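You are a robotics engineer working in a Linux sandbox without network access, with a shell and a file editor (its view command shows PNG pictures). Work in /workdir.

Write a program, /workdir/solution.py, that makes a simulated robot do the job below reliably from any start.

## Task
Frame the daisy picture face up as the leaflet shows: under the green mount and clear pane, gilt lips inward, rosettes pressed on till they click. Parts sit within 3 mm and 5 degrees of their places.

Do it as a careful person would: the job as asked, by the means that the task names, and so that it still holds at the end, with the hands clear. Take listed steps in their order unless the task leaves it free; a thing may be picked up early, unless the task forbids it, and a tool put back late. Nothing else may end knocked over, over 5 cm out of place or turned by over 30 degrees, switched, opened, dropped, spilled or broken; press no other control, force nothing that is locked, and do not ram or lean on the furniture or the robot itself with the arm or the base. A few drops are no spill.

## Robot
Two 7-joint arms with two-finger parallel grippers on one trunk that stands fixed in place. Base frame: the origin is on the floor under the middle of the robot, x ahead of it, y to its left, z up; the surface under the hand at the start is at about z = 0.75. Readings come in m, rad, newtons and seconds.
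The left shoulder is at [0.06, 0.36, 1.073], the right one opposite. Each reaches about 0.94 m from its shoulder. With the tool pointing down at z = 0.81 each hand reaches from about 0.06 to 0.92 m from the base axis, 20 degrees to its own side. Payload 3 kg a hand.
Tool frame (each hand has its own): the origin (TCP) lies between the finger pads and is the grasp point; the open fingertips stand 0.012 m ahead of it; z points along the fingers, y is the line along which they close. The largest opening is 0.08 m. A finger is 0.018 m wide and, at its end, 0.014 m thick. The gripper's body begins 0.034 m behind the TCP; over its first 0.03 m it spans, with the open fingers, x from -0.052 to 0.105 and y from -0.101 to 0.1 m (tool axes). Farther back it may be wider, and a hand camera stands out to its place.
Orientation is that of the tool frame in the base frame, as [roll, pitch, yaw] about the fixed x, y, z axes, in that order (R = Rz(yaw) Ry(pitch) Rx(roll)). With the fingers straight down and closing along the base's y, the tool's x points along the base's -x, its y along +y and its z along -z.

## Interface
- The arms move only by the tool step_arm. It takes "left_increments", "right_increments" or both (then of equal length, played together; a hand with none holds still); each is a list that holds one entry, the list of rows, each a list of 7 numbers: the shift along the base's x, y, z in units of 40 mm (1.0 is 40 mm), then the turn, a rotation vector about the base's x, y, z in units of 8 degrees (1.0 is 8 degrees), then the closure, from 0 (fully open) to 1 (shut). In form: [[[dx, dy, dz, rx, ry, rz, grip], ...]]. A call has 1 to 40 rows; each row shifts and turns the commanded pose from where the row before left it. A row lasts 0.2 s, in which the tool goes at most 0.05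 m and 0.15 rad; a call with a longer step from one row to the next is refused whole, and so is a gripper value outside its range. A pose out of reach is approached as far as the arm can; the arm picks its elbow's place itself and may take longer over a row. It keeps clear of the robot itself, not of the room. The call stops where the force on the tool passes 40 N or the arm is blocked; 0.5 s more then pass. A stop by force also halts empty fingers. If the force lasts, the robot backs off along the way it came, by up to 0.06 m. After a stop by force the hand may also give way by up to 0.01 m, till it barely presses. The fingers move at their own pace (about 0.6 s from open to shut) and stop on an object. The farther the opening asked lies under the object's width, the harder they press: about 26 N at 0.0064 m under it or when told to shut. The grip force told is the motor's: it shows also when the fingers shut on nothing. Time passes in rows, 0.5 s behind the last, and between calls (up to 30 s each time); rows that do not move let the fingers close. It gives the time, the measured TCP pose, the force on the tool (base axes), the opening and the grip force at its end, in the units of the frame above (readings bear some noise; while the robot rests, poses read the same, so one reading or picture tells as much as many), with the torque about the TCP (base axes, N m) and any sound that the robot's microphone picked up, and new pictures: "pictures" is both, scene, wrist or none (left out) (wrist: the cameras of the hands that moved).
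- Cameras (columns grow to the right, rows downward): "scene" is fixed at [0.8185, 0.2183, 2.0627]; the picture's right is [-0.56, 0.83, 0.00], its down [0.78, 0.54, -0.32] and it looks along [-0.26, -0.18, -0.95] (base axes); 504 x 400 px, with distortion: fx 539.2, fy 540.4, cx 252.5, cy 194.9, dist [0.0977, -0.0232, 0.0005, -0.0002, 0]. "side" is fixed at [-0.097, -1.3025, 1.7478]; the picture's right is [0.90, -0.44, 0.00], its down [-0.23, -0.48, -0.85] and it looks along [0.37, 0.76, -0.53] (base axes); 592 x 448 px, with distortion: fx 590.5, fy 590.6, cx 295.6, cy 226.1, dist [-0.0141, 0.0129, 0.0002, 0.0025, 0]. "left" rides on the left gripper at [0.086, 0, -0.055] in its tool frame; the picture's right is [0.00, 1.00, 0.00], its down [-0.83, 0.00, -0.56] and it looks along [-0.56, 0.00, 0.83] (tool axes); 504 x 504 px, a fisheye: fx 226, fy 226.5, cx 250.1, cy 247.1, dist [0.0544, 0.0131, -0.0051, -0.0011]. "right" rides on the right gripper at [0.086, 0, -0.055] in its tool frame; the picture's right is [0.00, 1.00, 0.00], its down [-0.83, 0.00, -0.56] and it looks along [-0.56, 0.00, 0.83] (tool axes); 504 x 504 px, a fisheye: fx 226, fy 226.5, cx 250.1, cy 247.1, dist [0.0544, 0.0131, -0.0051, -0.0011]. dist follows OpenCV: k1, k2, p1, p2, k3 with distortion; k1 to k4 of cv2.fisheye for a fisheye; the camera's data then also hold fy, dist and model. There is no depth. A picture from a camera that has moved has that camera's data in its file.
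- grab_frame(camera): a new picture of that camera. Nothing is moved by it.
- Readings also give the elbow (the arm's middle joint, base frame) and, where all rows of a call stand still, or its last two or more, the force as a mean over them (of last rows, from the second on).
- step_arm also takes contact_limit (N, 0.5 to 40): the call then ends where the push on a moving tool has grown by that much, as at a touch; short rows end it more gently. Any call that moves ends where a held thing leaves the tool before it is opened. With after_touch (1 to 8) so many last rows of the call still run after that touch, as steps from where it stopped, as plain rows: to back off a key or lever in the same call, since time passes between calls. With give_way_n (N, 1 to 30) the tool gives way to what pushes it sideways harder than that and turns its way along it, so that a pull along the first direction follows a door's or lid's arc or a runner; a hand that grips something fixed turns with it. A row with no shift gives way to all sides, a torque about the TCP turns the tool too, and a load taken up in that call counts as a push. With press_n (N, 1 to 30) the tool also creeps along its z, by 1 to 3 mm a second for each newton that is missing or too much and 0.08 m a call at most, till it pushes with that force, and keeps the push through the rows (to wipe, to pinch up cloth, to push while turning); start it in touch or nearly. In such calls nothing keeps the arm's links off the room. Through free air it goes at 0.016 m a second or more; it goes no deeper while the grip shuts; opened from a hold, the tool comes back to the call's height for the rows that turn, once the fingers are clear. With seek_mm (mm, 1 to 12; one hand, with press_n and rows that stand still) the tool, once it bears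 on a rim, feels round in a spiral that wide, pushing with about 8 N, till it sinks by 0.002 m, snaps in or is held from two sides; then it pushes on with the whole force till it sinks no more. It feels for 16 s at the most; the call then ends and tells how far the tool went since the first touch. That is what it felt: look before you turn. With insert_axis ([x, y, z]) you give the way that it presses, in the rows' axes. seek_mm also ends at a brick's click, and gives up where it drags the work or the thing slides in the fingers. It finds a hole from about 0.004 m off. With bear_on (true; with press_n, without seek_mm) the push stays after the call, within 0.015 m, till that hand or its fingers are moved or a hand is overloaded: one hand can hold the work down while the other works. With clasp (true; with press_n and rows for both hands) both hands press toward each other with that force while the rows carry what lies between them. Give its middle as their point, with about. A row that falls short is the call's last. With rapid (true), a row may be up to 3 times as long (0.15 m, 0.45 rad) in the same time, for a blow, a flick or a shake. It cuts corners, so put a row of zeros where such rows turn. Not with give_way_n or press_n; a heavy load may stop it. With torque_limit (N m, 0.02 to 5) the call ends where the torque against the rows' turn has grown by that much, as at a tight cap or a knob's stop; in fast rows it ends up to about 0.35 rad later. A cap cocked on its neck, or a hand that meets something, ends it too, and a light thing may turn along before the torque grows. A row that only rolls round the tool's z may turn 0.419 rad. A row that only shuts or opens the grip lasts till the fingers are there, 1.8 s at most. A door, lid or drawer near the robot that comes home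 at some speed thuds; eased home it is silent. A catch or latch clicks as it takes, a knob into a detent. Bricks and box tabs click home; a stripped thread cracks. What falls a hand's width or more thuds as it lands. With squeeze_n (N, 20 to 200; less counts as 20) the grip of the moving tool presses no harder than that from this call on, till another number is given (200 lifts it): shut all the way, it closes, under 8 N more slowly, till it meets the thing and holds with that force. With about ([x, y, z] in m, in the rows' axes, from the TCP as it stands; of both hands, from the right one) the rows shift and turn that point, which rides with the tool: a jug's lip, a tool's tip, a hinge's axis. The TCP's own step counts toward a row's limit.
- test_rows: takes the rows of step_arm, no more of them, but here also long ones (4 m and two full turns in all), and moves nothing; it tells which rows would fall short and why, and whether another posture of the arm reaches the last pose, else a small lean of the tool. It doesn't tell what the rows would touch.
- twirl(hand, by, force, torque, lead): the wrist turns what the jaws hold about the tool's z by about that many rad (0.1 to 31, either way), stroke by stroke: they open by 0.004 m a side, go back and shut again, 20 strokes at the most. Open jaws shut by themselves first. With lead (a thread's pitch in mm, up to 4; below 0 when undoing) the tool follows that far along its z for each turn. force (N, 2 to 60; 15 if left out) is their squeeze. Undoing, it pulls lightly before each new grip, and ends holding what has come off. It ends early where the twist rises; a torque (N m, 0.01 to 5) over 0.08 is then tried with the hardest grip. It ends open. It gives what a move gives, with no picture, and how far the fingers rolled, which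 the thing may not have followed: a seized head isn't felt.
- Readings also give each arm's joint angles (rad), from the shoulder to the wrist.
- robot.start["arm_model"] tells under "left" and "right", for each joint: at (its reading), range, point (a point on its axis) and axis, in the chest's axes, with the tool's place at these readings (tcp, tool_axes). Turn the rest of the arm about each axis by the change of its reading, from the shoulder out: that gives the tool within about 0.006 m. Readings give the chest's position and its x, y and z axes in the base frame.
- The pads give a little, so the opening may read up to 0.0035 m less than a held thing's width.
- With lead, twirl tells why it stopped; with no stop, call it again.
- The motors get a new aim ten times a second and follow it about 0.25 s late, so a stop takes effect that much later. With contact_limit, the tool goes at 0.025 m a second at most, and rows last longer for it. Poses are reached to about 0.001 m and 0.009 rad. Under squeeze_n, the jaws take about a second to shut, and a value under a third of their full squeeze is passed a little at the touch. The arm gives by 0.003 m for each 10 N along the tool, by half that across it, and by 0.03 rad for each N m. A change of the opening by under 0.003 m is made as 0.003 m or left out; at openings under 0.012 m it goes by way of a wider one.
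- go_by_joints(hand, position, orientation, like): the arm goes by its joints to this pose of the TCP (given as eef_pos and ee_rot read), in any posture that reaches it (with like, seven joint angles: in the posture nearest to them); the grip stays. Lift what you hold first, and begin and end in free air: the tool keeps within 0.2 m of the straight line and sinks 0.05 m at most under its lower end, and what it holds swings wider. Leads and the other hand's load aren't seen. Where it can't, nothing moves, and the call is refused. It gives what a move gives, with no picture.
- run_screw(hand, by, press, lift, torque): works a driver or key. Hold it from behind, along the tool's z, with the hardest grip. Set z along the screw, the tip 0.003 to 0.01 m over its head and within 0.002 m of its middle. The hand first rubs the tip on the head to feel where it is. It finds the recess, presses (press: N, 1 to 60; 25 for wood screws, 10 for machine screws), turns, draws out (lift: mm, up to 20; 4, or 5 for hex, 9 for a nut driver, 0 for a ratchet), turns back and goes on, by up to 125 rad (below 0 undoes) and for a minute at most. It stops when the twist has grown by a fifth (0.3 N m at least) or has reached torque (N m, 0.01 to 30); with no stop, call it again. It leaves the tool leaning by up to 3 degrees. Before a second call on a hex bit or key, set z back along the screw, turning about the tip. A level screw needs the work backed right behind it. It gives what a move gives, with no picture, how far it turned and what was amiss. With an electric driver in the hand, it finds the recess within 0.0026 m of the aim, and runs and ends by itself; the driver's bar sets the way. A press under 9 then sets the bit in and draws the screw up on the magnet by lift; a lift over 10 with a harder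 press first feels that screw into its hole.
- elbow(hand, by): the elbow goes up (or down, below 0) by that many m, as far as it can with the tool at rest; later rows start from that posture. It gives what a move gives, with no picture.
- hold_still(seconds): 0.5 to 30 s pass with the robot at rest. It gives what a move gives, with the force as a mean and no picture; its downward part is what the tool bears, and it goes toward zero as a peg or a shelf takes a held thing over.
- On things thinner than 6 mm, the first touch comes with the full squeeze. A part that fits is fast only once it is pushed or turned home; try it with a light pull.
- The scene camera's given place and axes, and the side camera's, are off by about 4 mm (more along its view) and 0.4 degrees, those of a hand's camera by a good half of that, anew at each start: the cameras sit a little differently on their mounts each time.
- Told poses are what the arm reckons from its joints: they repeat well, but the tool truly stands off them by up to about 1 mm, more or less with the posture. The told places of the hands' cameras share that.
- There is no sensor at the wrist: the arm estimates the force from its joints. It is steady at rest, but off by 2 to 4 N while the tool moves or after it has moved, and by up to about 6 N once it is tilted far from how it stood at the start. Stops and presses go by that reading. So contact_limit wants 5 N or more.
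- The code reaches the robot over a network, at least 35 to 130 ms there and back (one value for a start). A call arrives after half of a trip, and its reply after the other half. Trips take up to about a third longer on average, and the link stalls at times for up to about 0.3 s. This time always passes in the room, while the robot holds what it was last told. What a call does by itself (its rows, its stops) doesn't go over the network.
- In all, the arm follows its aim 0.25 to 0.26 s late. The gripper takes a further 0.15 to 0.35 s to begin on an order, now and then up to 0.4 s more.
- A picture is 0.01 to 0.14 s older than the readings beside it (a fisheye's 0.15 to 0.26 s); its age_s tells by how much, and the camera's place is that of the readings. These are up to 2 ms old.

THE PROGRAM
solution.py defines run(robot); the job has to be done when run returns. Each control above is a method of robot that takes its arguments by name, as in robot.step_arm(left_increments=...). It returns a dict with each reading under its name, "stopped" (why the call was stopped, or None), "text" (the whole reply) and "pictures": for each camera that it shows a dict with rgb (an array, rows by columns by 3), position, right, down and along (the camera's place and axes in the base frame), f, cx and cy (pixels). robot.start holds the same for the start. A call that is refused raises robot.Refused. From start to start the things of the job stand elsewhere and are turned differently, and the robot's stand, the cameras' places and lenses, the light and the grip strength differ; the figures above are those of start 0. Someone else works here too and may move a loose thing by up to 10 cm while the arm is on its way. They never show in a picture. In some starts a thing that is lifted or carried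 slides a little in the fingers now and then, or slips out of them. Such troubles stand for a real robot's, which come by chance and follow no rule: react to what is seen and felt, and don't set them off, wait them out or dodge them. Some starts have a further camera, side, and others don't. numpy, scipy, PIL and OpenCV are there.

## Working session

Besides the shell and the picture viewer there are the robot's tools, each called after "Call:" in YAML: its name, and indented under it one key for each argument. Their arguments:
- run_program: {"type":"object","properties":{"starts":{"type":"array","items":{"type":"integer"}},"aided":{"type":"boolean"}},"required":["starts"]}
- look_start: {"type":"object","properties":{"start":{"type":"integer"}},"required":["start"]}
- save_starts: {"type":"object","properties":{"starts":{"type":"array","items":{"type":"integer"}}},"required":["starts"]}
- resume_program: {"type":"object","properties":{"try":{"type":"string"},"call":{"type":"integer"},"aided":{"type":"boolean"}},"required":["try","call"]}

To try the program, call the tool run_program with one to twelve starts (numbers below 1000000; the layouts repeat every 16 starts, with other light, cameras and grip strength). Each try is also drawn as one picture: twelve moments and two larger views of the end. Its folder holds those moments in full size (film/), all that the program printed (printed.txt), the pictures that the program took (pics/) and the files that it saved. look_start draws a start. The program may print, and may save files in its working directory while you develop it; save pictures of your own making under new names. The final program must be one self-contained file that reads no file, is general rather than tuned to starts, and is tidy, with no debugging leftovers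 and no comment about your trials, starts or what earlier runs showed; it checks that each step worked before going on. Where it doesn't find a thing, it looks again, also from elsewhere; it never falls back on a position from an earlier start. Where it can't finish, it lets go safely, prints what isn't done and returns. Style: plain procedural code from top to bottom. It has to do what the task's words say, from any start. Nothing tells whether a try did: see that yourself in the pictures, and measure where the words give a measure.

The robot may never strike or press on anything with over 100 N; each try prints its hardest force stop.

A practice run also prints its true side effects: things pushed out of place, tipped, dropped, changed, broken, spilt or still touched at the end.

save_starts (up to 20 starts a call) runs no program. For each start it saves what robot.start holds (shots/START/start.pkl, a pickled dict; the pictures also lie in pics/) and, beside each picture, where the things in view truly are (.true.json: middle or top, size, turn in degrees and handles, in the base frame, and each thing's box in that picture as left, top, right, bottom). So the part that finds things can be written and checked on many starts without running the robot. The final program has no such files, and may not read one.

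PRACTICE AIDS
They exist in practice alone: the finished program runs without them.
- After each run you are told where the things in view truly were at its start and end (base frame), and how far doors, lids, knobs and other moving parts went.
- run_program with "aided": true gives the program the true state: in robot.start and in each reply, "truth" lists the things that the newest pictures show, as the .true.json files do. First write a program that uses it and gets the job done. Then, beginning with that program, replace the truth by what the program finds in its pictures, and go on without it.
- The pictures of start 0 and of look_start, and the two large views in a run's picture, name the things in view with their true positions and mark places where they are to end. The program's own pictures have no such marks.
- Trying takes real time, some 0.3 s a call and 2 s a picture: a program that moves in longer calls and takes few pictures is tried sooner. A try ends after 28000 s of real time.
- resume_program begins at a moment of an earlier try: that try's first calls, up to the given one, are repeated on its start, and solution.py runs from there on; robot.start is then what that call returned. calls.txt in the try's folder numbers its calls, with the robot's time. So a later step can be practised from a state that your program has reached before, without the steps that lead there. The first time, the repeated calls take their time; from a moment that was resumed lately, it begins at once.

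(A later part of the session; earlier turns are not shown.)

```bash
cd /workdir && cat src/d_plan.py src/e_sheets.py
```

```text
# ---------------------------------------------------------------- planning
# Seen from above, each thing is a rectangle: x, y, half length, half width, yaw and the height of its top.

def rectangle(point, half, yaw, top):
    return [point[0], point[1], half[0], half[1], yaw, top]


def gaps(own, others):
    """The free distance from each of some rectangles to each of some others; negative where they overlap."""
    own, others = np.asarray(own, float)[:, None], np.asarray(others, float)[None]
    dx, dy = others[..., 0] - own[..., 0], others[..., 1] - own[..., 1]
    between = np.radians(others[..., 4] - own[..., 4])
    cos, sin = np.abs(np.cos(between)), np.abs(np.sin(between))
    found = []
    for a, b in ((own, others), (others, own)):
        c, s = np.cos(np.radians(a[..., 4])), np.sin(np.radians(a[..., 4]))
        found.append(np.abs(dx * c + dy * s) - a[..., 2] - b[..., 2] * cos - b[..., 3] * sin)
        found.append(np.abs(dy * c - dx * s) - a[..., 3] - b[..., 2] * sin - b[..., 3] * cos)
    return np.max(found, axis=0)


def half_height(part):
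    if part['kind'] == 'rosette':
        return 0.0145 * np.sin(np.radians(lean(part))) + 0.006 * abs(part['R'][2, 2])
    return np.abs(part['R'][2]) @ SIZE[part['kind']] / 2


def footprint(part):
    return rectangle(part['p'], SIZE[part['kind']] / 2, heading(part['R'][:, 0]), part['p'][2] + half_height(part))


def obstacles(but):
    """All that a finger might come down on, but for one part."""
    fixed = [(0.09, 0, 0.26, 0.33, BOARD), (0, 0, 0.081, 0.101, 0.007), (0, 0, 0.089, 0.051, 0.001),
             (0, 0, 0.041, 0.109, 0.001), (-0.01, 0.25, 0.042, 0.067, RACK), (0.25, 0, 0.1, 0.21, 0.26)]
    fixed += [(x, y, 0.012, 0.012, PEG) for x, y, _, _ in SEATS['rosette']]
    found = [rectangle(from_frame([x, y, 0]), half, frame_yaw(), level(top)) for x, y, *half, top in fixed]
    return np.array(found + [footprint(part) for part in state['loose'] + seated() if part is not but])


def hand_fits(position, yaw):
    """Whether the gripper's body and its camera stay off the leaflet."""
    leaflet = rectangle(from_frame([0.25 + 0.5 * (position[2] + 0.034 - level(BOARD)), 0, 0]), (0.1, 0.21), frame_yaw(), 0)
    camera = position + tool_axes((yaw, 0, 0))[:, 0] * 0.05
    return gaps([rectangle(position, (0.052, 0.102), yaw, 0), rectangle(camera, (0.055, 0.045), yaw, 0)], [leaflet]).min() > 0.004


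def approach_opening(kind):
    return SIZE[kind][1] + 0.008


def grasps(part):
    """The ways to take a part from above, best first.

    A firm grasp holds a level part deeply enough to seat it; any other only serves to lay it down afresh.
    """
    kind, tilted = part['kind'], lean(part) > 12
    if kind != 'rosette':
        reach = SIZE[kind][0] / 2 - 0.017
        yaws, offsets = heading(part['R'][:, 0]) + np.array([0, 180]), np.linspace(-reach, reach, 13)
    elif tilted:
        yaws, offsets = heading(part['R'][:, 2]) + np.array([0, 180]), np.linspace(-0.006, 0.006, 7)
    else:
        yaws, offsets = frame_yaw() + np.arange(0, 360, 15), [0.0]
    others = obstacles(part)
    top, bottom = part['p'][2] + half_height(part), part['p'][2] - half_height(part)
    deepest = max(bottom, level(TABLE)) + 0.0025
    found = []
    for yaw in yaws:
        for offset in offsets:
            along, across = turned(yaw)[:, 0], turned(yaw)[:, 1]
            point = part['p'] + offset * along
            fingers = [rectangle(point + side * (SIZE[kind][1] / 2 + 0.009) * across, (0.009, 0.009), yaw, 0) for side in (1, -1)]
            free = gaps(fingers, others).min(axis=0)
            tip = max([deepest, *(others[free < 0.002, 5] + 0.0015)])
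            position = np.array([*point[:2], tip + TIP])
            if top - tip < 0.0002 or not hand_fits(position, yaw):
                continue
            room = min([0.008, *free[others[:, 5] + 0.001 > tip]])
            cost = (0.008 - room) * 10 + abs(offset) + (tip - deepest) * 20
            found.append({'position': position, 'yaw': yaw, 'cost': cost, 'firm': not tilted and top - tip > 0.008})
    return sorted(found, key=lambda grasp: grasp['cost'])


def carried_to(part, grasp, point, turn):
    """Where the hand stands once it has turned the part about the vertical and brought it to a point."""
    return point + turned(turn) @ (grasp['position'] - part['p']), grasp['yaw'] + turn


def seatings(part):
    """The ways to bring a part to a free seat in one go."""
    found = []
    for grasp in grasps(part):
        for hand in HANDS:
            if not grasp['firm'] or not within_reach(hand, grasp['position'], grasp['yaw']):
                continue
            for seat in state['free'][part['kind']]:
                point = from_frame(seat[:3])
                if part['kind'] == 'rosette':
                    turns = frame_yaw() + heading([np.sign(seat[0]), np.sign(seat[1])]) + np.array([0, 90, -90]) - grasp['yaw']
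                else:
                    turns = [frame_yaw() + seat[3] - heading(part['R'][:, 0])]
                for turn in turns:
                    position, yaw = carried_to(part, grasp, point, turn)
                    if within_reach(hand, position, yaw) and hand_fits(position, yaw):
                        swing = abs(wrist_turn(hand, position, yaw) - wrist_turn(hand, grasp['position'], grasp['yaw']))
                        cost = grasp['cost'] + 0.2 * np.linalg.norm(point - part['p']) + swing * 1e-4
                        found.append({'action': put_on, 'part': part, 'hand': hand, 'grasp': grasp, 'point': point,
                                      'turn': turn, 'seat': seat, 'cost': cost})
    return found


def free_spots(part):
    """Places on the board where the part can lie with room for the fingers, nearest first."""
    size, others = SIZE[part['kind']], obstacles(part)[1:]
    yaws = [0] if part['kind'] == 'rosette' else range(0, 360, 30)
    spots = np.array([rectangle(from_frame([x, y, 0]), size / 2 + 0.006, frame_yaw() + yaw, 0) for yaw in yaws
                      for x in np.arange(-0.13, 0.12, 0.02) for y in np.arange(-0.29, 0.3, 0.02)])
    for_fingers = spots.copy()
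    for_fingers[:, 2:4] = 0.02, size[1] / 2 + 0.024
    rims = [rectangle(from_frame([x, y, 0]), half, frame_yaw(), 0)
            for x, y, *half in ((-0.27, 0, 0.1, 1), (0, 0.43, 1, 0.1), (0, -0.43, 1, 0.1))]
    spots = spots[(gaps(spots, [*others, *rims]).min(axis=1) > 0) & (gaps(for_fingers, others).min(axis=1) > 0)]
    spots = spots[np.argsort(np.linalg.norm(spots[:, :2] - part['p'][:2], axis=1), kind='stable')]
    return [(np.array([x, y, level(BOARD) + size[2] / 2]), yaw) for x, y, _, _, yaw, _ in spots]


def relayings(part, away_from=None):
    """Ways to lay a part down elsewhere, so that it can be seated from there or is out of another's way."""
    spots = free_spots(part)
    for grasp in grasps(part):
        for hand in HANDS:
            if not within_reach(hand, grasp['position'], grasp['yaw']):
                continue
            for point, spot_yaw in spots:
                turn = 0 if part['kind'] == 'rosette' else spot_yaw - heading(part['R'][:, 0])
                position, yaw = carried_to(part, grasp, point, turn)
                if not (within_reach(hand, position, yaw) and hand_fits(position, yaw)):
                    continue
                before = dict(part)
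                part.update(p=point, R=turned(spot_yaw))
                if away_from is None:
                    useful = any(can_follow(plan, from_here=False) for plan in sorted_by_cost(seatings(part))[:2])
                else:
                    useful = gaps([footprint(part)], [footprint(away_from)]).min() > 0.03
                part.update(before)
                if useful:
                    yield {'action': lay_down, 'part': part, 'hand': hand, 'grasp': grasp, 'point': point, 'turn': turn}
                    break


def draggings(part):
    """Ways to slide a part over the board with a fingertip, to where the fingers can take it."""
    others, start = obstacles(part)[1:], part['p']
    steps = np.arange(-0.06, 0.061, 0.015)
    for by in sorted((np.array([x, y, 0]) for x in steps for y in steps), key=np.linalg.norm)[1:]:
        x, y, _ = to_frame(start + by)
        swept = [footprint(dict(part, p=start + share * by)) for share in (0.3, 0.65, 1)]
        if x < -0.14 or abs(y) > 0.3 or gaps(swept, others).min() < 0.004:
            continue
        part['p'] = start + by
        useful = any(grasp['firm'] and grasp['cost'] < 0.06 for grasp in grasps(part))
        part['p'] = start
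        position = start + (half_height(part) + TIP) * UP
        for hand in HANDS if useful else ():
            for yaw in frame_yaw() + np.array([0, 90, -90]):
                if all(within_reach(hand, place, yaw) and hand_fits(place, yaw) for place in (position, position + by)):
                    yield {'action': drag, 'part': part, 'hand': hand, 'grasp': {'position': position, 'yaw': yaw},
                           'point': start + by, 'turn': 0}


def sorted_by_cost(plans):
    return sorted(plans, key=lambda plan: plan['cost'])


def carry_height(part, grasp):
    bottom = part['p'][2] - half_height(part)
    tallest = RACK if part['kind'] == 'rosette' else PEG
    return max(level(tallest + 0.012), bottom + 0.02) + grasp['position'][2] - bottom


def times_failed(hand, grasp):
    return sum(hand == tried and np.linalg.norm(grasp['position'] - other['position']) < 0.015
               and abs(wrapped(grasp['yaw'] - other['yaw'])) < 25 for tried, other in state['failed'])


def can_follow(plan, from_here=True):
    """Whether the arm can do a plan without meeting the robot's own body or the end of a joint."""
    hand, part, grasp = plan['hand'], plan['part'], plan['grasp']
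    if not from_here:
        return np.linalg.norm(grasp['position'][:2] - SHOULDER[hand]) > 0.33
    if times_failed(hand, grasp) >= 2:
        return False
    call_on(hand)
    way = route(tool(hand)[0], attitude_of(hand)[0], grasp['position'], grasp['yaw'], level(0.07))
    way += route(grasp['position'], grasp['yaw'], *carried_to(part, grasp, plan['point'], plan['turn']), carry_height(part, grasp))
    return arm_follows(hand, way)


def choose(kind):
    """The next thing to do toward seating the parts of one kind."""
    parts = [part for part in state['loose'] if part['kind'] == kind]
    refused = set()
    for plan in sorted_by_cost([plan for part in parts for plan in seatings(part)]):
        key = (plan['hand'], id(plan['grasp']))
        if key not in refused and len(refused) < 30 and can_follow(plan):
            return plan
        refused.add(key)
    for part in parts:
        for plan in relayings(part):
            if can_follow(plan):
                return plan
    for part in parts:
        for plan in draggings(part):
            if can_follow(plan):
                return plan
    for part in parts:
        for other in sorted(state['loose'], key=lambda other: gaps([footprint(part)], [footprint(other)]).min()):
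            if other is not part and gaps([footprint(part)], [footprint(other)]).min() < 0.025:
                for plan in relayings(other, away_from=part):
                    if can_follow(plan):
                        return plan
    raise Setback(f'there is no way to take a {kind}')




# ---------------------------------------------------------------- the sheets
# A sheet's edges are named by the turn from the frame's axes to axes whose y points out through that edge.
# What the hand holds is given as the pose, in the tool's axes, of the sheet's middle with the held edge's axes.

CLEAR_HEIGHT = RACK + 0.012


def half_sizes(edge):
    """Half of a sheet's size along an edge and across it."""
    return SHEET[:2] / 2 if edge % 180 == 0 else SHEET[1::-1] / 2


def lowest_corner(middle, axes, edge):
    return middle[2] - np.abs(axes[2, :2]) @ half_sizes(edge)


def over_pocket(held, edge, x, y, z, slope, skew=0.0):
    """The hand's pose when the leading corner of the held sheet is so far from its place in the pocket."""
    (along, across), pocket = half_sizes(edge), turned(frame_yaw() + edge)
    axes = pocket @ turned(skew, 0, slope)
    corner = state['frame'][0] + pocket @ [along + x, y - across - PLAY, state['laid'] * SHEET[2] + z]
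    return hand_for(held, corner + axes @ [-along, across, 0], axes)


def way_to_pocket(hand, held, edge, position, attitude):
    """Waypoints that bring the lifted sheet over the frame, and only there turn it to its slope."""
    goal, goal_attitude = over_pocket(held, edge, 0, 0.025, PEG + 0.008, SLOPE)
    start_attitude, goal_attitude = unwound(hand, position, attitude), unwound(hand, goal, goal_attitude)
    middle, goal_middle = position + tool_axes(attitude) @ held[0], goal + tool_axes(goal_attitude) @ held[0]
    way = []
    for share in np.linspace(0, 1, 7):
        attitude = start_attitude + share * (goal_attitude - start_attitude)
        axes = tool_axes(attitude)
        rise = level(CLEAR_HEIGHT) - lowest_corner(goal_middle, axes @ held[1], edge) if share else middle[2] - goal_middle[2]
        way.append((goal_middle + max(rise, 0) * UP - axes @ held[0], attitude))
    return way + [(goal, goal_attitude)]


def under_sheet(held, edge, slope):
    """The hand's pose and opening when its lower finger bears the raised edge of a sheet that stands in the pocket."""
    across, pocket, fallen = half_sizes(edge)[1], turned(frame_yaw() + edge), 39 - slope
    grip, facing = -held[0] @ held[1][:, 0], np.sign(-held[1][0, 0])
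    axes, opening = pocket @ tool_axes((0, 0, 0.3 * fallen - 46)), min(WIDE, 0.024 + 0.004 * fallen)
    foot = np.array([grip, 0.0005 - across - PLAY, state['laid'] * SHEET[2]])
    point = state['frame'][0] + pocket @ (foot + 2 * across * turned(0, 0, slope)[:, 1])
    return point - axes @ [0, opening / 2, 0.0003 * fallen - 0.004], attitude_from(axes * (facing, facing, 1)), opening


def stand_in_pocket(hand, held, edge):
    """Stands the held sheet's lower edge in the pocket's far end, one corner first; tells whether nothing was in the way."""
    def pose(x, y, z, skew):
        return over_pocket(held, edge, x, y, z, SLOPE, skew)

    move(hand, pose(-0.004, 0.02, 0.012, -4), step=0.008)
    if not comes_down(hand, pose(-0.004, 0.013, 0.0035, -4), 0.003):
        return False
    settle(hand, *pose(-0.004, 0.013, 0.0035, -4))
    move(hand, pose(-0.004, 0.0025, 0.0035, -4), pose(0.002, 0.0025, 0.0035, -4), pose(0.002, 0.0025, 0.0035, 0),
         pose(0, 0.0015, 0.003, 0), pose(0, 0, 0.0015, 0), step=0.002, turn=1)
    return True


def let_down(hand, held, edge):
    """Lowers the raised edge of the sheet that stands in the pocket on one finger, and draws that finger out."""
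    set_opening(hand, 0.012)
    last = np.degrees(0.0205 / (2 * half_sizes(edge)[1]))
    move(hand, *[under_sheet(held, edge, slope) for slope in np.linspace(39, last, 17)], step=0.02)
    outward = turned(frame_yaw() + edge)[:, 1]
    shift(hand, 0.012 * outward, step=0.001)
    shift(hand, 0.06 * UP - 0.01 * outward)
    move(hand, (from_frame([0, 0, 0.09]) + 0.03 * outward, (attitude_of(hand)[0], 0, 0)))


def take_from_rack(middle, axes):
    """Lifts a sheet out of its slot by the middle of its top edge and leans it back; gives how it is held."""
    top, attitude = middle - axes[:, 1] * SHEET[1] / 2 + SHEET[1] * UP, (frame_yaw(), 0, 0)
    set_opening('left', 0.034)
    travel('left', top + (TIP + 0.01) * UP, frame_yaw())
    settle('left', top + (TIP + 0.01) * UP, attitude)
    if not comes_down('left', (top - 0.012 * UP, attitude), 0.005):
        raise Setback('the fingers met something over the sheet')
    set_opening('left', 0)
    check_sheet_held('left')
    position, hand_axes = tool('left')
    held = hand_axes.T @ [*(top - position)[:2] * (1, 0), top[2] - position[2] - SHEET[1] / 2], DOWN @ turned(0, 0, 90)
    lifted = position + (level(CLEAR_HEIGHT) + SHEET[1] - top[2]) * UP
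    move('left', (lifted, attitude), (lifted, (frame_yaw(), 0, -22)), step=0.008, turn=4)
    return held


def check_sheet_held(hand):
    if not 0.001 < width_held(hand) < 0.004:
        raise Setback('the fingers did not shut on the sheet')


def pinch(middle, axes, edge, offset, facing, angle, bite):
    """A way to take a fallen sheet by an edge with fingers that stand steeper than the sheet by an angle.

    The fingers shut askew on the edge and then raise it till the sheet has swung into line with them.
    """
    across, hand_axes = half_sizes(edge)[1], axes @ tool_axes((0, 0, angle - 90))
    attitude, foot = attitude_from(hand_axes * (facing, facing, 1)), middle + axes @ [offset, -across, 0]
    swing = []
    for raised in np.linspace(0, angle, 5):
        gap = bite * np.tan(np.radians(angle - raised))
        rim = foot + 2 * across * axes @ turned(0, 0, raised)[:, 1]
        swing.append((rim + hand_axes @ [0, -gap / 2, bite - TIP], attitude, gap + SHEET[2]))
    own = (tool_axes((0, 0, -90)) * (facing, facing, 1)).T
    held = own @ [-offset, bite - TIP - across, 0], own
    hung = tool_axes(attitude)
    rise = max(level(CLEAR_HEIGHT) - lowest_corner(swing[-1][0] + hung @ held[0], hung @ own, edge), 0.005)
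    opening, drawn_back = swing[0][2] + 0.012, swing[0][0] - 0.05 * hand_axes[:, 2]
    approach = [(point, attitude, opening) for point in (np.array([*drawn_back[:2], level(0.29)]), drawn_back, swing[0][0])]
    return {'held': held, 'approach': approach, 'swing': swing + [(swing[-1][0] + rise * UP, attitude, SHEET[2])]}


def passes(way, others):
    """Whether the hand stays clear of some bodies along waypoints (position, attitude, opening)."""
    for start, end in zip(way, way[1:]):
        for share in np.linspace(1, 0, int(np.linalg.norm(end[0] - start[0]) / 0.02) + 2):
            position, axes = start[0] + share * (end[0] - start[0]), tool_axes(end[1] if share > 0.5 else start[1])
            jaws = fingers_at(SHAPE['jaw'], position, axes, end[2])
            if not (clear_of(jaws, others, 0.001) and clear_of([(SHAPE['hand'], position, axes)], others, 0.006)):
                return False
    return True


def around_sheets():
    return fixtures() + [back(), (SHAPE['board'], *state['frame'])] + waiting_sheets()


def pinches(middle, axes):
    """The pinches for which the hand has room, least askew first, each with a hand and the pocket's edge to go to."""
    room = around_sheets()
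    options = [(edge, share * half_sizes(edge)[0], facing, angle, bite) for edge in (0, 90, 180, 270) for share in (0, 0.3, -0.3, 0.6, -0.6)
               for facing in (1, -1) for angle in range(0, 66, 8) for bite in (0.018, 0.0115)]
    for edge, *option in sorted(options, key=lambda option: option[3] + 300 * abs(option[1]) - 2500 * option[4]):
        plan = pinch(middle, axes @ turned(edge), edge, *option)
        position, attitude, _ = plan['swing'][0]
        plan['grasp'] = {'position': position, 'yaw': attitude[0]}
        if tool_axes(attitude)[2, 2] > -0.3 or not passes(plan['approach'][::-1], room) or not passes(plan['swing'], room):
            continue
        for hand, goal in (('left', 0), ('right', 90), ('left', 90), ('right', 180)):
            fitting = (edge - goal) % (360 if state['laid'] == 0 else 180) == 0
            if fitting and not times_failed(hand, plan['grasp']):
                laying = [(*pose, SHEET[2]) for pose in way_to_pocket(hand, plan['held'], goal, *plan['swing'][-1][:2])]
                laying += [under_sheet(plan['held'], goal, slope) for slope in (39, 22, 7)]
                wrist = max(abs(wrist_turn(hand, point, turn[0])) for point, turn, _ in (laying[0], laying[-1]))
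                if wrist < 140 and passes(plan['swing'][-1:] + laying[:-1], room):
                    yield dict(plan, hand=hand, edge=goal, way=plan['approach'] + plan['swing'] + laying, option=(edge, option))


def take_fallen(plan):
    hand, measured_in = plan['hand'], state['frame'][0]
    call_on(hand)
    offset = state['frame'][0] - measured_in
    high, near, at_edge = ((position + offset, *rest) for position, *rest in plan['approach'])
    move(hand, high)
    move(hand, (near[0] + 0.02 * UP, *near[1:]), step=0.02)
    move(hand, near, at_edge, step=0.005, contact_limit=9)
    if np.linalg.norm(tool(hand)[0] - at_edge[0]) < 0.003:
        set_opening(hand, 0)
    if not 0.001 < width_held(hand) < at_edge[2] - 0.004:
        set_opening(hand, at_edge[2])
        move(hand, near, high, step=0.02)
        raise Setback('the fingers did not get hold of the fallen sheet')
    note('  jam', mm(width_held(hand)), 'vs', mm(plan['swing'][0][2]), state['reading'][hand + '_contact_force'])  # DEV
    move(hand, *[(position + offset, attitude) for position, attitude, _ in plan['swing'][1:]], step=0.008)
    note('  swung', mm(width_held(hand)))  # DEV
    if not 0.001 < width_held(hand) < 0.004: state['robot'].grab_frame(camera='scene'), snap(hand)  # DEV
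    check_sheet_held(hand)


def bring_to_pocket(hand, held, edge):
    move(hand, *way_to_pocket(hand, held, edge, tool(hand)[0], attitude_of(hand)), step=0.02, turn=4)
    for _ in range(3):
        held = look_at_held_sheet(hand, held, edge)
        if stand_in_pocket(hand, held, edge):
            break
        move(hand, over_pocket(held, edge, 0, 0.025, PEG + 0.008, SLOPE), step=0.008)
    let_down(hand, held, edge)


def nudges(middle, axes):
    """Ways to slide a fallen sheet, with both fingertips on its lowest edge, till an edge can be pinched."""
    room = around_sheets()
    edge = max((0, 90, 180, 270), key=lambda edge: -(axes @ turned(edge))[2, 1] * half_sizes(edge)[1])
    outward = (axes @ turned(edge))[:, 1]
    spot = middle + (half_sizes(edge)[1] - 0.01) * outward
    for distance in (0.025, 0.045, 0.07):
        for direction in (180, 90, -90, 135, -135, 0, 45, -45):
            by = distance * turned(heading(axes[:, 0]) + direction)[:, 0]
            slid = middle + by + max(0, -by @ axes[:, 2] / axes[2, 2]) * UP
            onto_others = to_frame(slid)[1] > to_frame(middle)[1] + 0.005 and not clear_of([(SHAPE['sheet'], slid, axes)], waiting_sheets(), 0)
            if to_frame(slid)[0] < -0.08 or onto_others or next(pinches(slid, axes), None) is None:
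                continue
            for hand, yaw in ((hand, heading(outward) + turn) for hand in HANDS for turn in (180, 0)):
                way = [(spot + step + (TIP + 0.006) * UP, (yaw, 0, 0), 0.04) for step in (0.2 * UP, 0 * UP, by)]
                grasp = {'position': spot + by, 'yaw': yaw}
                if (abs(wrist_turn(hand, spot, yaw)) < 150 and not times_failed(hand, grasp) and passes(way, room)
                        and clear_of([(SHAPE['hand'], way[1][0], tool_axes(way[1][1]))], [(SHAPE['sheet'], middle, axes)], 0.004)):
                    yield {'hand': hand, 'way': way, 'grasp': grasp, 'spot': spot, 'by': by}


def first_feasible(plans):
    """The first of some plans that the arm can follow; it is not tried a second time."""
    for plan in islice(plans, 25):
        if arm_follows(plan['hand'], plan['way']):
            state['failed'].append((plan['hand'], plan['grasp']))
            return plan
    return None


def recover_sheet():
    """Brings a sheet that has fallen into the pocket, unless it lies there already."""
    for _ in range(4):
        pose = find_fallen_sheet()
        if pose is None or np.linalg.norm(to_frame(pose[0]) - [0, 0, state['laid'] * SHEET[2]]) < 0.004:
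            return
        park('left')
        plan = first_feasible(pinches(*pose))
        if plan:
            note('  pinch', plan['hand'], plan['edge'], np.round([plan['option'][0], *plan['option'][1]], 3), np.round(plan['swing'][0][1]))  # DEV
            take_fallen(plan)
            bring_to_pocket(plan['hand'], plan['held'], plan['edge'])
            return
        plan = first_feasible(nudges(*pose))
        if plan is None:
            raise Setback('there is no way to take the fallen sheet')
        note('  nudge', plan['hand'], mm(plan['by']), round(plan['grasp']['yaw']))  # DEV
        slide(plan['hand'], plan['spot'], plan['by'], plan['grasp']['yaw'], 0.04)


def put_in_sheet():
    name, slot = SHEETS[state['laid']]
    call_on('left')
    pose = find_racked_sheet(slot)
    if pose is None:
        recover_sheet()
    else:
        bring_to_pocket('left', take_from_rack(*pose), 0)
    call_on('left')
    felt = [feel_height('left', from_frame([x, y, (state['laid'] + 1) * SHEET[2]]), frame_yaw()) for x, y in ((0.052, -0.02), (-0.052, 0.02))]
    if np.abs(felt).max() > 0.0014 or np.mean(felt) < -0.001:
        raise Setback(f'the {name} does not lie flat in the pocket')
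    state['laid'] += 1
    set_opening('left', WIDE)
    follow_frame(look_from('left', from_frame([0.02, 0, 0.09]), frame_yaw()), [])
```

```bash
cd /workdir && cat src/f_job.py dev/trace.py dev/x2.py dev/drops.sh dev/t13.py dev/t9b.py dev/vt.py; ls runs
```

```text
# ---------------------------------------------------------------- the rails and the rosettes

def pick_up(plan):
    """Takes the part and lifts it; gives the height to carry it at."""
    hand, part, grasp = plan['hand'], plan['part'], plan['grasp']
    position, attitude = grasp['position'], (grasp['yaw'], 0, 0)
    set_opening(hand, approach_opening(part['kind']))
    above = np.array([*position[:2], part['p'][2] + half_height(part) + TIP + 0.006])
    travel(hand, above + 0.015 * UP, grasp['yaw'])
    move(hand, (above, attitude), step=0.005, contact_limit=8)
    settle(hand, above, attitude)
    move(hand, (position, attitude), step=0.003, contact_limit=8)
    if tool(hand)[0][2] > position[2] + 0.002:
        raise Setback(f"the fingers met something beside the {part['kind']}")
    set_opening(hand, 0)
    if abs(width_held(hand) - SIZE[part['kind']][1]) > 0.004:
        set_opening(hand, approach_opening(part['kind']))
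        raise Setback(f"the fingers did not shut on the {part['kind']}")
    plan['grasp'] = grasp = dict(grasp, position=np.array([*position[:2], tool(hand)[0][2]]))
    height = carry_height(part, grasp)
    shift(hand, (height - position[2]) * UP, step=0.01)
    return height


def carry(hand, position, yaw, height):
    """Takes what the hand holds to over a place."""
    move(hand, *route(tool(hand)[0], attitude_of(hand)[0], np.array([*position[:2], height]), yaw, height), step=0.025)


def let_go(hand, kind):
    set_opening(hand, approach_opening(kind))
    shift(hand, 0.035 * UP, step=0.012)


def set_down(hand, kind, position, yaw, height):
    carry(hand, position, yaw, height)
    move(hand, (position + 0.01 * UP, (yaw, 0, 0)), step=0.008)
    move(hand, (position - 0.002 * UP, (yaw, 0, 0)), step=0.0015, contact_limit=5)
    let_go(hand, kind)


def lay_down(plan):
    """Lays a part flat on a free spot of the board."""
    part, height = plan['part'], pick_up(plan)
    goal, yaw = carried_to(part, plan['grasp'], plan['point'], plan['turn'])
    set_down(plan['hand'], part['kind'], goal + (half_height(part) - SIZE[part['kind']][2] / 2) * UP, yaw, height)
    part.update(p=plan['point'], R=turned(plan['turn'] + heading(part['R'][:, 0])), seen_by=set())


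def drag(plan):
    part = plan['part']
    slide(plan['hand'], plan['grasp']['position'] - TIP * UP, plan['point'] - part['p'], plan['grasp']['yaw'], 0)
    part.update(p=plan['point'], seen_by=set())


def lower_rail(plan, held):
    """Lowers one end between the corner blocks, draws it up to its block, levels the rail and sets it on its pins."""
    hand, seat, length = plan['hand'], plan['seat'], SIZE[plan['part']['kind']][0]
    centre, axes = from_frame(seat[:3]), turned(frame_yaw() + seat[3])
    end = 1 if held[1][:, 0] @ held[0] <= 0 else -1
    heel = np.array([end * length / 2, 0, -0.007])

    def pose(gap, height, raised=0.0):
        tilted = axes @ turned(0, end * np.degrees(raised / length))
        return hand_for(held, centre + axes @ (heel + [end * (0.0005 - gap), 0, height]) - tilted @ heel, tilted)

    move(hand, pose(0.0045, PEG + 0.004, 0.013), step=0.005, turn=3)
    settle(hand, *pose(0.0045, PEG + 0.004, 0.013))
    if not comes_down(hand, pose(0.0045, BLOCK - 0.003, 0.013), 0.002):
        return False
    move(hand, pose(-0.0015, BLOCK - 0.003, 0.013), pose(-0.0015, BLOCK - 0.003), pose(0.0005, BLOCK - 0.004), step=0.0015, turn=1)
    lowest = max(0.0, len(SHEETS) * SHEET[2] + 0.0005 - (pose(0.0005, 0)[0][2] - TIP - level(0)))
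    return comes_down(hand, pose(0.0005, lowest), 0.001)


def press_rosette(plan, held):
    """Sets the rosette on its peg and presses it till it clicks."""
    hand = plan['hand']
    attitude = (attitude_of(hand)[0], 0, 0)
    position = from_frame(plan['seat'][:3]) - tool_axes(attitude) @ held[0]
    state['clicked'] = False
    move(hand, (position + 0.012 * UP, attitude), step=0.005)
    settle(hand, position + 0.012 * UP, attitude)
    move(hand, (position - 0.002 * UP, attitude), step=0.001, contact_limit=6)
    if not state['clicked']:
        play(hand, [[0.0] * 6 + [1.0]] * 5, press_n=28, seek_mm=4)
    return state['clicked']


def put_on(plan):
    """Brings a part to its seat and feels that it is down; one that will not go on is put back."""
    hand, part, kind, seat = plan['hand'], plan['part'], plan['part']['kind'], plan['seat']
    height = pick_up(plan)
    position, yaw = carried_to(part, plan['grasp'], plan['point'], plan['turn'])
    for _ in range(3):
        carry(hand, position, yaw, height)
        if (press_rosette if kind == 'rosette' else lower_rail)(plan, look_at_held(plan)):
            break
    else:
        set_down(hand, kind, plan['grasp']['position'], plan['grasp']['yaw'], height)
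        raise Setback(f'the {kind} does not go on')
    let_go(hand, kind)
    if abs(feel_height(hand, from_frame(seat[:3]) + SIZE[kind][2] / 2 * UP, yaw)) > 0.002:
        raise Setback(f'the {kind} is not down on its seat')
    state['free'][kind].remove(seat)
    state['loose'] = [other for other in state['loose'] if other is not part]


def fit_next(kind):
    """Takes one step toward seating the parts of one kind."""
    plan = choose(kind)
    state['failed'].append((plan['hand'], plan['grasp']))
    if plan['hand'] in plan['part']['seen_by']:
        plan['action'](plan)
        untwist()
    else:
        look_at_part(plan['hand'], plan['part'], plan['grasp'])
    state['failed'].pop()


# ---------------------------------------------------------------- the job

def withdraw():
    """Sets down whatever is still held, lets go and takes the hands away."""
    for hand in HANDS:
        if state['parked'][hand]:
            continue
        try:
            if state['opening'][hand] == 0 and width_held(hand) > 0.001:
                shift(hand, (level(TABLE) + TIP - tool(hand)[0][2]) * UP, step=0.004, contact_limit=5)
                set_opening(hand, width_held(hand) + 0.008)
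            park(hand)
        except (Setback, state['robot'].Refused) as setback:
            print('While withdrawing:', setback)


def still_to_do():
    sheets = [name for name, _ in SHEETS[state['laid']:]]
    return sheets + [kind for kind, seats in state['free'].items() for _ in seats]


def next_step():
    if 'right' not in state['frames']:
        find_frame('right')
    elif 'left' not in state['frames']:
        find_frame('left')
    elif state['laid'] < len(SHEETS):
        put_in_sheet()
        untwist()
    elif not state['surveyed']:
        survey()
        untwist()
    else:
        fit_next(still_to_do()[0])


def run(robot):
    state.update(robot=robot, reading=robot.start, opening=dict.fromkeys(HANDS, WIDE), parked=dict.fromkeys(HANDS, False),
                 clicked=False, mount={}, board_colour={}, frame=None, frames={}, laid=0, surveyed=False,
                 loose=[], failed=[], free={kind: list(seats) for kind, seats in SEATS.items()})
    setbacks = 0
    for _ in range(MOST_STEPS):
        if not still_to_do() or setbacks > MOST_SETBACKS:
            break
        try:
            next_step()
        except (Setback, robot.Refused) as setback:
            print('Setback:', setback)
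            setbacks += 1
            state['surveyed'] = False
            withdraw()
    withdraw()
    print('Not put in place: ' + ', '.join(still_to_do()) if still_to_do() else 'The picture is framed.')


# ---- development only
import pickle, sys, copy
LOG = []
def note(*a):
    LOG.append('%6.1f ' % state['reading']['clock'] + ' '.join(str(x) for x in a)); open('log.txt', 'w').write('\n'.join(LOG)+'\n')
def mm(x): return np.round(np.asarray(x)*1000, 1).tolist()
def caller(skip=('look_from', 'wrapper', 'snap', 'shift', 'move', 'comes_down')):
    f = sys._getframe(2)
    while f.f_code.co_name in skip or f.f_code.co_name.startswith(('<', 'after_')): f = f.f_back
    return f.f_code.co_name
def desc(p): return '%s %s yaw %.0f lean %.0f sh %.2f' % (p['kind'], mm(to_frame(p['p'])), heading(p['R'][:, 0]), lean(p), p.get('share', 0))
def wrap(name, before=None, after=None):
    inner = globals()[name]
    def wrapper(*a, **k):
        if before: before(*a, **k)
        try: r = inner(*a, **k)
        except Exception as e:
            if not getattr(e, 'noted', 0): e.noted = 1; note('RAISE', name, repr(e)[:200])
            raise
        if after: after(r, *a, **k)
        return r
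    globals()[name] = wrapper
_play = play
def play(hand, rows, **options):
    try: return _play(hand, rows, **options)
    finally:
        r = state['reading']
        extra = [l[:110] for l in r['text'].split('\n') if not any(l.startswith(k) for k in ('clock', 'stops so', 'left_', 'right_', 'chest', 'left joints', 'right joints')) and 'as much as was asked' not in l]
        if extra: note('   TEXT', caller(), extra)
NPIC = [0]
def snap(hand):
    state['reading'] = state['robot'].hold_still(seconds=0.5)
    r = state['robot'].grab_frame(camera=hand)
    keep = {k: copy.deepcopy(v) for k, v in state.items() if k not in ('robot', 'reading', 'debug')}
    pickle.dump(dict(pic=r['pictures'][hand], hand=hand, reading={k: v for k, v in state['reading'].items() if k not in ('pictures', 'truth')}, truth=r.get('truth'), state=keep), open('%03d_%s.pkl' % (NPIC[0], caller()), 'wb')); NPIC[0] += 1
    return make_view(hand, r['pictures'][hand])
def after_move(r, hand, *way, **k):
    if 'contact_limit' in k and caller() != 'feel_height': note('   touch' if r else '   free', caller(), mm(tool(hand)[0]-way[-1][0]), state['reading'][hand+'_contact_force'])
wrap('move', after=after_move)
wrap('feel_height', after=lambda r, *a: note('  felt', mm(r)))
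wrap('find_frame', after=lambda r, h: note('frame', h, mm(state['frame'][0]), '%.2f' % frame_yaw(), mm(state['mount'][h][:3])))
wrap('follow_frame', before=lambda *a: globals().update(F0=state['frame']), after=lambda r, *a: note('  follow', r, mm(state['frame'][0]-F0[0]), '%.2f' % frame_yaw(), len(state['debug'][1])))
wrap('find_racked_sheet', after=lambda r, s: note('racked', r is not None and (mm(to_frame(r[0])), round(lean({'R': r[1]}), 1))))
wrap('survey', after=lambda r: note('survey', *['\n         '+desc(p) for p in state['loose']]))
wrap('look_at_part', after=lambda r, h, p, g: note('close', h, desc(p)))
wrap('look_at_held', after=lambda r, pl: note('  held', mm(r[0]), 'vs plan', mm(r[0]-tool_axes((pl['grasp']['yaw'], 0, 0)).T@(pl['part']['p']-pl['grasp']['position'])), np.round(Rotation.from_matrix(DOWN@r[1]).as_euler('ZYX', degrees=True), 1)))
for _n in ('put_on', 'lay_down', 'drag'):
    wrap(_n, before=lambda pl, _n=_n: note('PLAN', _n, pl['hand'], pl['part']['kind'], pl.get('seat'), mm(pl['grasp']['position']-pl['part']['p']), round(pl['grasp']['yaw']), round(wrapped(pl['turn']))))
wrap('next_step')
wrap('run', after=lambda r, robot: note('END', still_to_do()))
# drop test: lets a chosen sheet slide out at a chosen moment of its carry, then takes pictures
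import os
def pick_case():
    fs = sorted(f for f in os.listdir('/workdir/dev/cases'))
    for f in fs:
        try: os.rename('/workdir/dev/cases/' + f, '/workdir/dev/taken/' + f); return [float(x) for x in f.split('_')[1:]]
        except OSError: pass
_rows = rows_through
_play2 = play
CASE = {}
def play(hand, rows, **options):
    who = caller()
    if 'c' not in CASE: CASE['c'] = pick_case(); CASE['n'] = 0; note('CASE', CASE['c'])
    if CASE['c'] and state['laid'] == CASE['c'][0] and who in ('take_from_rack', 'bring_to_pocket', 'stand_in_pocket') and state['opening']['left'] == 0 and len(rows) > 3 and width_held('left') > 0.001:
        k = int(CASE['c'][1]) - CASE['n']; CASE['n'] += len(rows)
        if k < len(rows):
            CASE['c'] = None
            if k > 0: _play2(hand, rows[:k])
            state['robot'].step_arm(left_increments=[[[0.0]*6+[0.9]]]); state['opening']['left'] = 0.008
            state['reading'] = state['robot'].hold_still(seconds=1.5)
            note('DROPPED at', mm(to_frame(tool('left')[0])), np.round(attitude_of('left')))
            raise Setback('the part slipped out of the fingers')
    return _play2(hand, rows, **options)
_put = put_in_sheet
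def put_in_sheet():
    _put()
    if CASE['c'] is None: note('RECOVERED'); print('RECOVERED'); withdraw(); raise SystemExit
_run = run
def run(robot):
    try: _run(robot)
    except SystemExit: pass
MOST_SETBACKS = 3
for r in runs/$1_start*; do echo "== $r"; sed -n '/CASE/p;/DROPPED/,$p' $r/log.txt | grep -v "racked False\|follow\|  free\|slipped" | head -${2:-14} | cut -c1-150; done
exec(open('dev/vt.py').read())
# right-camera in-hand measure against the frame seen in the same picture
for run in sorted(glob.glob('runs/016_start*')):
    out=[]
    for f in sorted(glob.glob(run+'/*_look_at_held_sheet.pkl')):
        d=pickle.load(open(f,'rb')); state.update(d['state']); v=loadv(f); v['gripper']+=gripper_of('left')
        p,A=tool('left'); own=DOWN@turned(0,0,90); left=state['frame']; off=state['frames']['right'][0]-left[0]
        sheet=(SHAPE['sheet'],p+A@(own@[0,-0.072,0])+off,A@own)
        (m,o),sh=fit([v],[sheet],fixtures(),(0.004,0.004,0.0005,0.2,0.2,2),(14,7,3,2))
        fr,sh2=fit([v],[(SHAPE['back'],*state['frames']['right'])],fixtures()+laid_sheets()+[(SHAPE['sheet'],m,o)],(0.003,0.003,0.0003,FIRM,FIRM,0.7),(6,3,2))
        off2=fr[0]-left[0]; sheet2=(SHAPE['sheet'],sheet[1]-off+off2,sheet[2])
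        (m2,o2),sh=fit([v],[sheet2],fixtures(),(0.004,0.004,0.0005,0.2,0.2,2),(14,7,3,2))
        out.append('%s->%s %.2f'%(np.round(sheet[2].T@(m-sheet[1])*1e3,1)[:2],np.round(sheet[2].T@(m2-sheet2[1])*1e3,1)[:2],sh2))
    print(run[-3:],' | '.join(out))
# collects fitted fallen poses from run logs
import re,glob,pickle,sys
exec(open('dev/t10.py').read().split('for run,pose')[0])
cases=[]
for run,pose in F.items():
    d=pickle.load(open(sorted(glob.glob(run+'/*_DROP.pkl'))[-1],'rb')); cases.append((run[5:],d,pose))
for run in sorted(sum((glob.glob('runs/%s_start*'%a) for a in sys.argv[1:]),[])):
    L=[l for l in open(run+'/log.txt') if ' fallen 0' in l or ' fallen 1' in l]
    if not L: continue
    v=[float(x) for x in re.findall(r'-?\d+\.?\d*',L[0].split('fallen')[1])]
    d=pickle.load(open(sorted(glob.glob(run+'/*_find_fallen_sheet.pkl'))[2],'rb')); state.update(d['state'])
    cases.append((run[5:],d,(from_frame(np.array(v[2:5])/1000),turned(*v[5:8]))))
for name,d,pose in cases:
    state.update(d['state'],reading=d['reading'],robot=R(),failed=[]); t0=time.time()
    P=list(islice(pinches(*pose),1)); N=[] if P else list(islice(nudges(*pose),1))
    print(name,SHEETS[state['laid']][0],np.round(to_frame(pose[0])*1e3),np.round(Rotation.from_matrix(pose[1]).as_euler('ZYX',degrees=True)),'%.1fs'%(time.time()-t0),*['%s %d %s %s'%(p['hand'],p['edge'],np.round([p['option'][0],*p['option'][1]],3),np.round(p['swing'][0][1])) for p in P],*['NUDGE %s %s'%(p['hand'],mm(p['by'])) for p in N])
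import pickle,glob,sys,time
for f in ('a_head','b_motion','c1_vision','c2_find','c3_look','d_plan'):
    try: exec(open(f'/workdir/src/{f}.py').read())
    except FileNotFoundError: pass
np.set_printoptions(suppress=True,linewidth=200)
KIND={'long frame rail':'long rail','short frame rail':'short rail','corner rosette':'rosette'}
def reset():
    state.update(mount={h:np.zeros(6) for h in HANDS},loose=[]); state.update(board_colour={},frames={},laid=0,free={k:list(v) for k,v in SEATS.items()})
def loadv(fn,bal=True):
    d=pickle.load(open(fn,'rb')); state['reading']=d['reading']; v=make_view(d['hand'],d['pic']); v['d']=d; v['fn']=fn
    return balance(v) if bal else v
def trueB(v):
    t=[t for t in v['d']['truth'] if t['name']=='frame back']
    return np.array([*t[0]['centre'][:2],0.768]) if t else None
def draw(v,traced=None,k=2):
    im=cv2.resize(np.ascontiguousarray(v['picture']['rgb'][:,:,::-1]),None,fx=k,fy=k,interpolation=cv2.INTER_CUBIC)
    for w,pts,found,pl in traced or state['debug'][0]:
        if w is not v or not len(pts): continue
        u,vv,_=pixels(v,pts)
        for a,b,f in zip(u,vv,found): cv2.circle(im,(int((a+.5)*k*4-2),int((b+.5)*k*4-2)),5,(0,255,0) if f else (0,0,255),-1,cv2.LINE_AA,2)
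    return im
def calibrate(run,hand):
    fs=[f for f in sorted(glob.glob(run+'/*_calib.pkl')) if pickle.load(open(f,'rb'))['hand']==hand]
    B=trueB(loadv(fs[0],False)); state['frame']=(B+[0.003,-0.003,0],np.eye(3))
    vs=[loadv(f) for f in fs]
    state['frame'],sup=fit(vs,[(SHAPE['back'],*state['frame'])],fixtures(),(0.01,0.01,1e-5,0.01,0.01,3),(14,7,3,2),(0.004,0.5))
    return vs,B,sup
002_start0
003_start0
004_start0
005_start0
006_start0
007_start0
008_start1
008_start2
008_start3
008_start4
008_start5
008_start6
009_start2
009_start6
009_start9
010_start0
010_start12
011_start1
011_start11
011_start4
012_start2
012_start3
012_start5
013_start10
013_start2
013_start6
013_start7
013_start8
013_start9
014_start13
015_start14
015_start15
015_start16
015_start17
015_start19
015_start20
015_start21
015_start23
015_start24
015_start27
015_start28
016_start100
016_start101
016_start102
016_start103
016_start104
016_start105
016_start106
016_start107
017_start106
018_start15
018_start16
018_start17
018_start19
018_start20
018_start23
018_start27
018_start28
019_start15
019_start16
019_start19
019_start20
019_start27
019_start28
```

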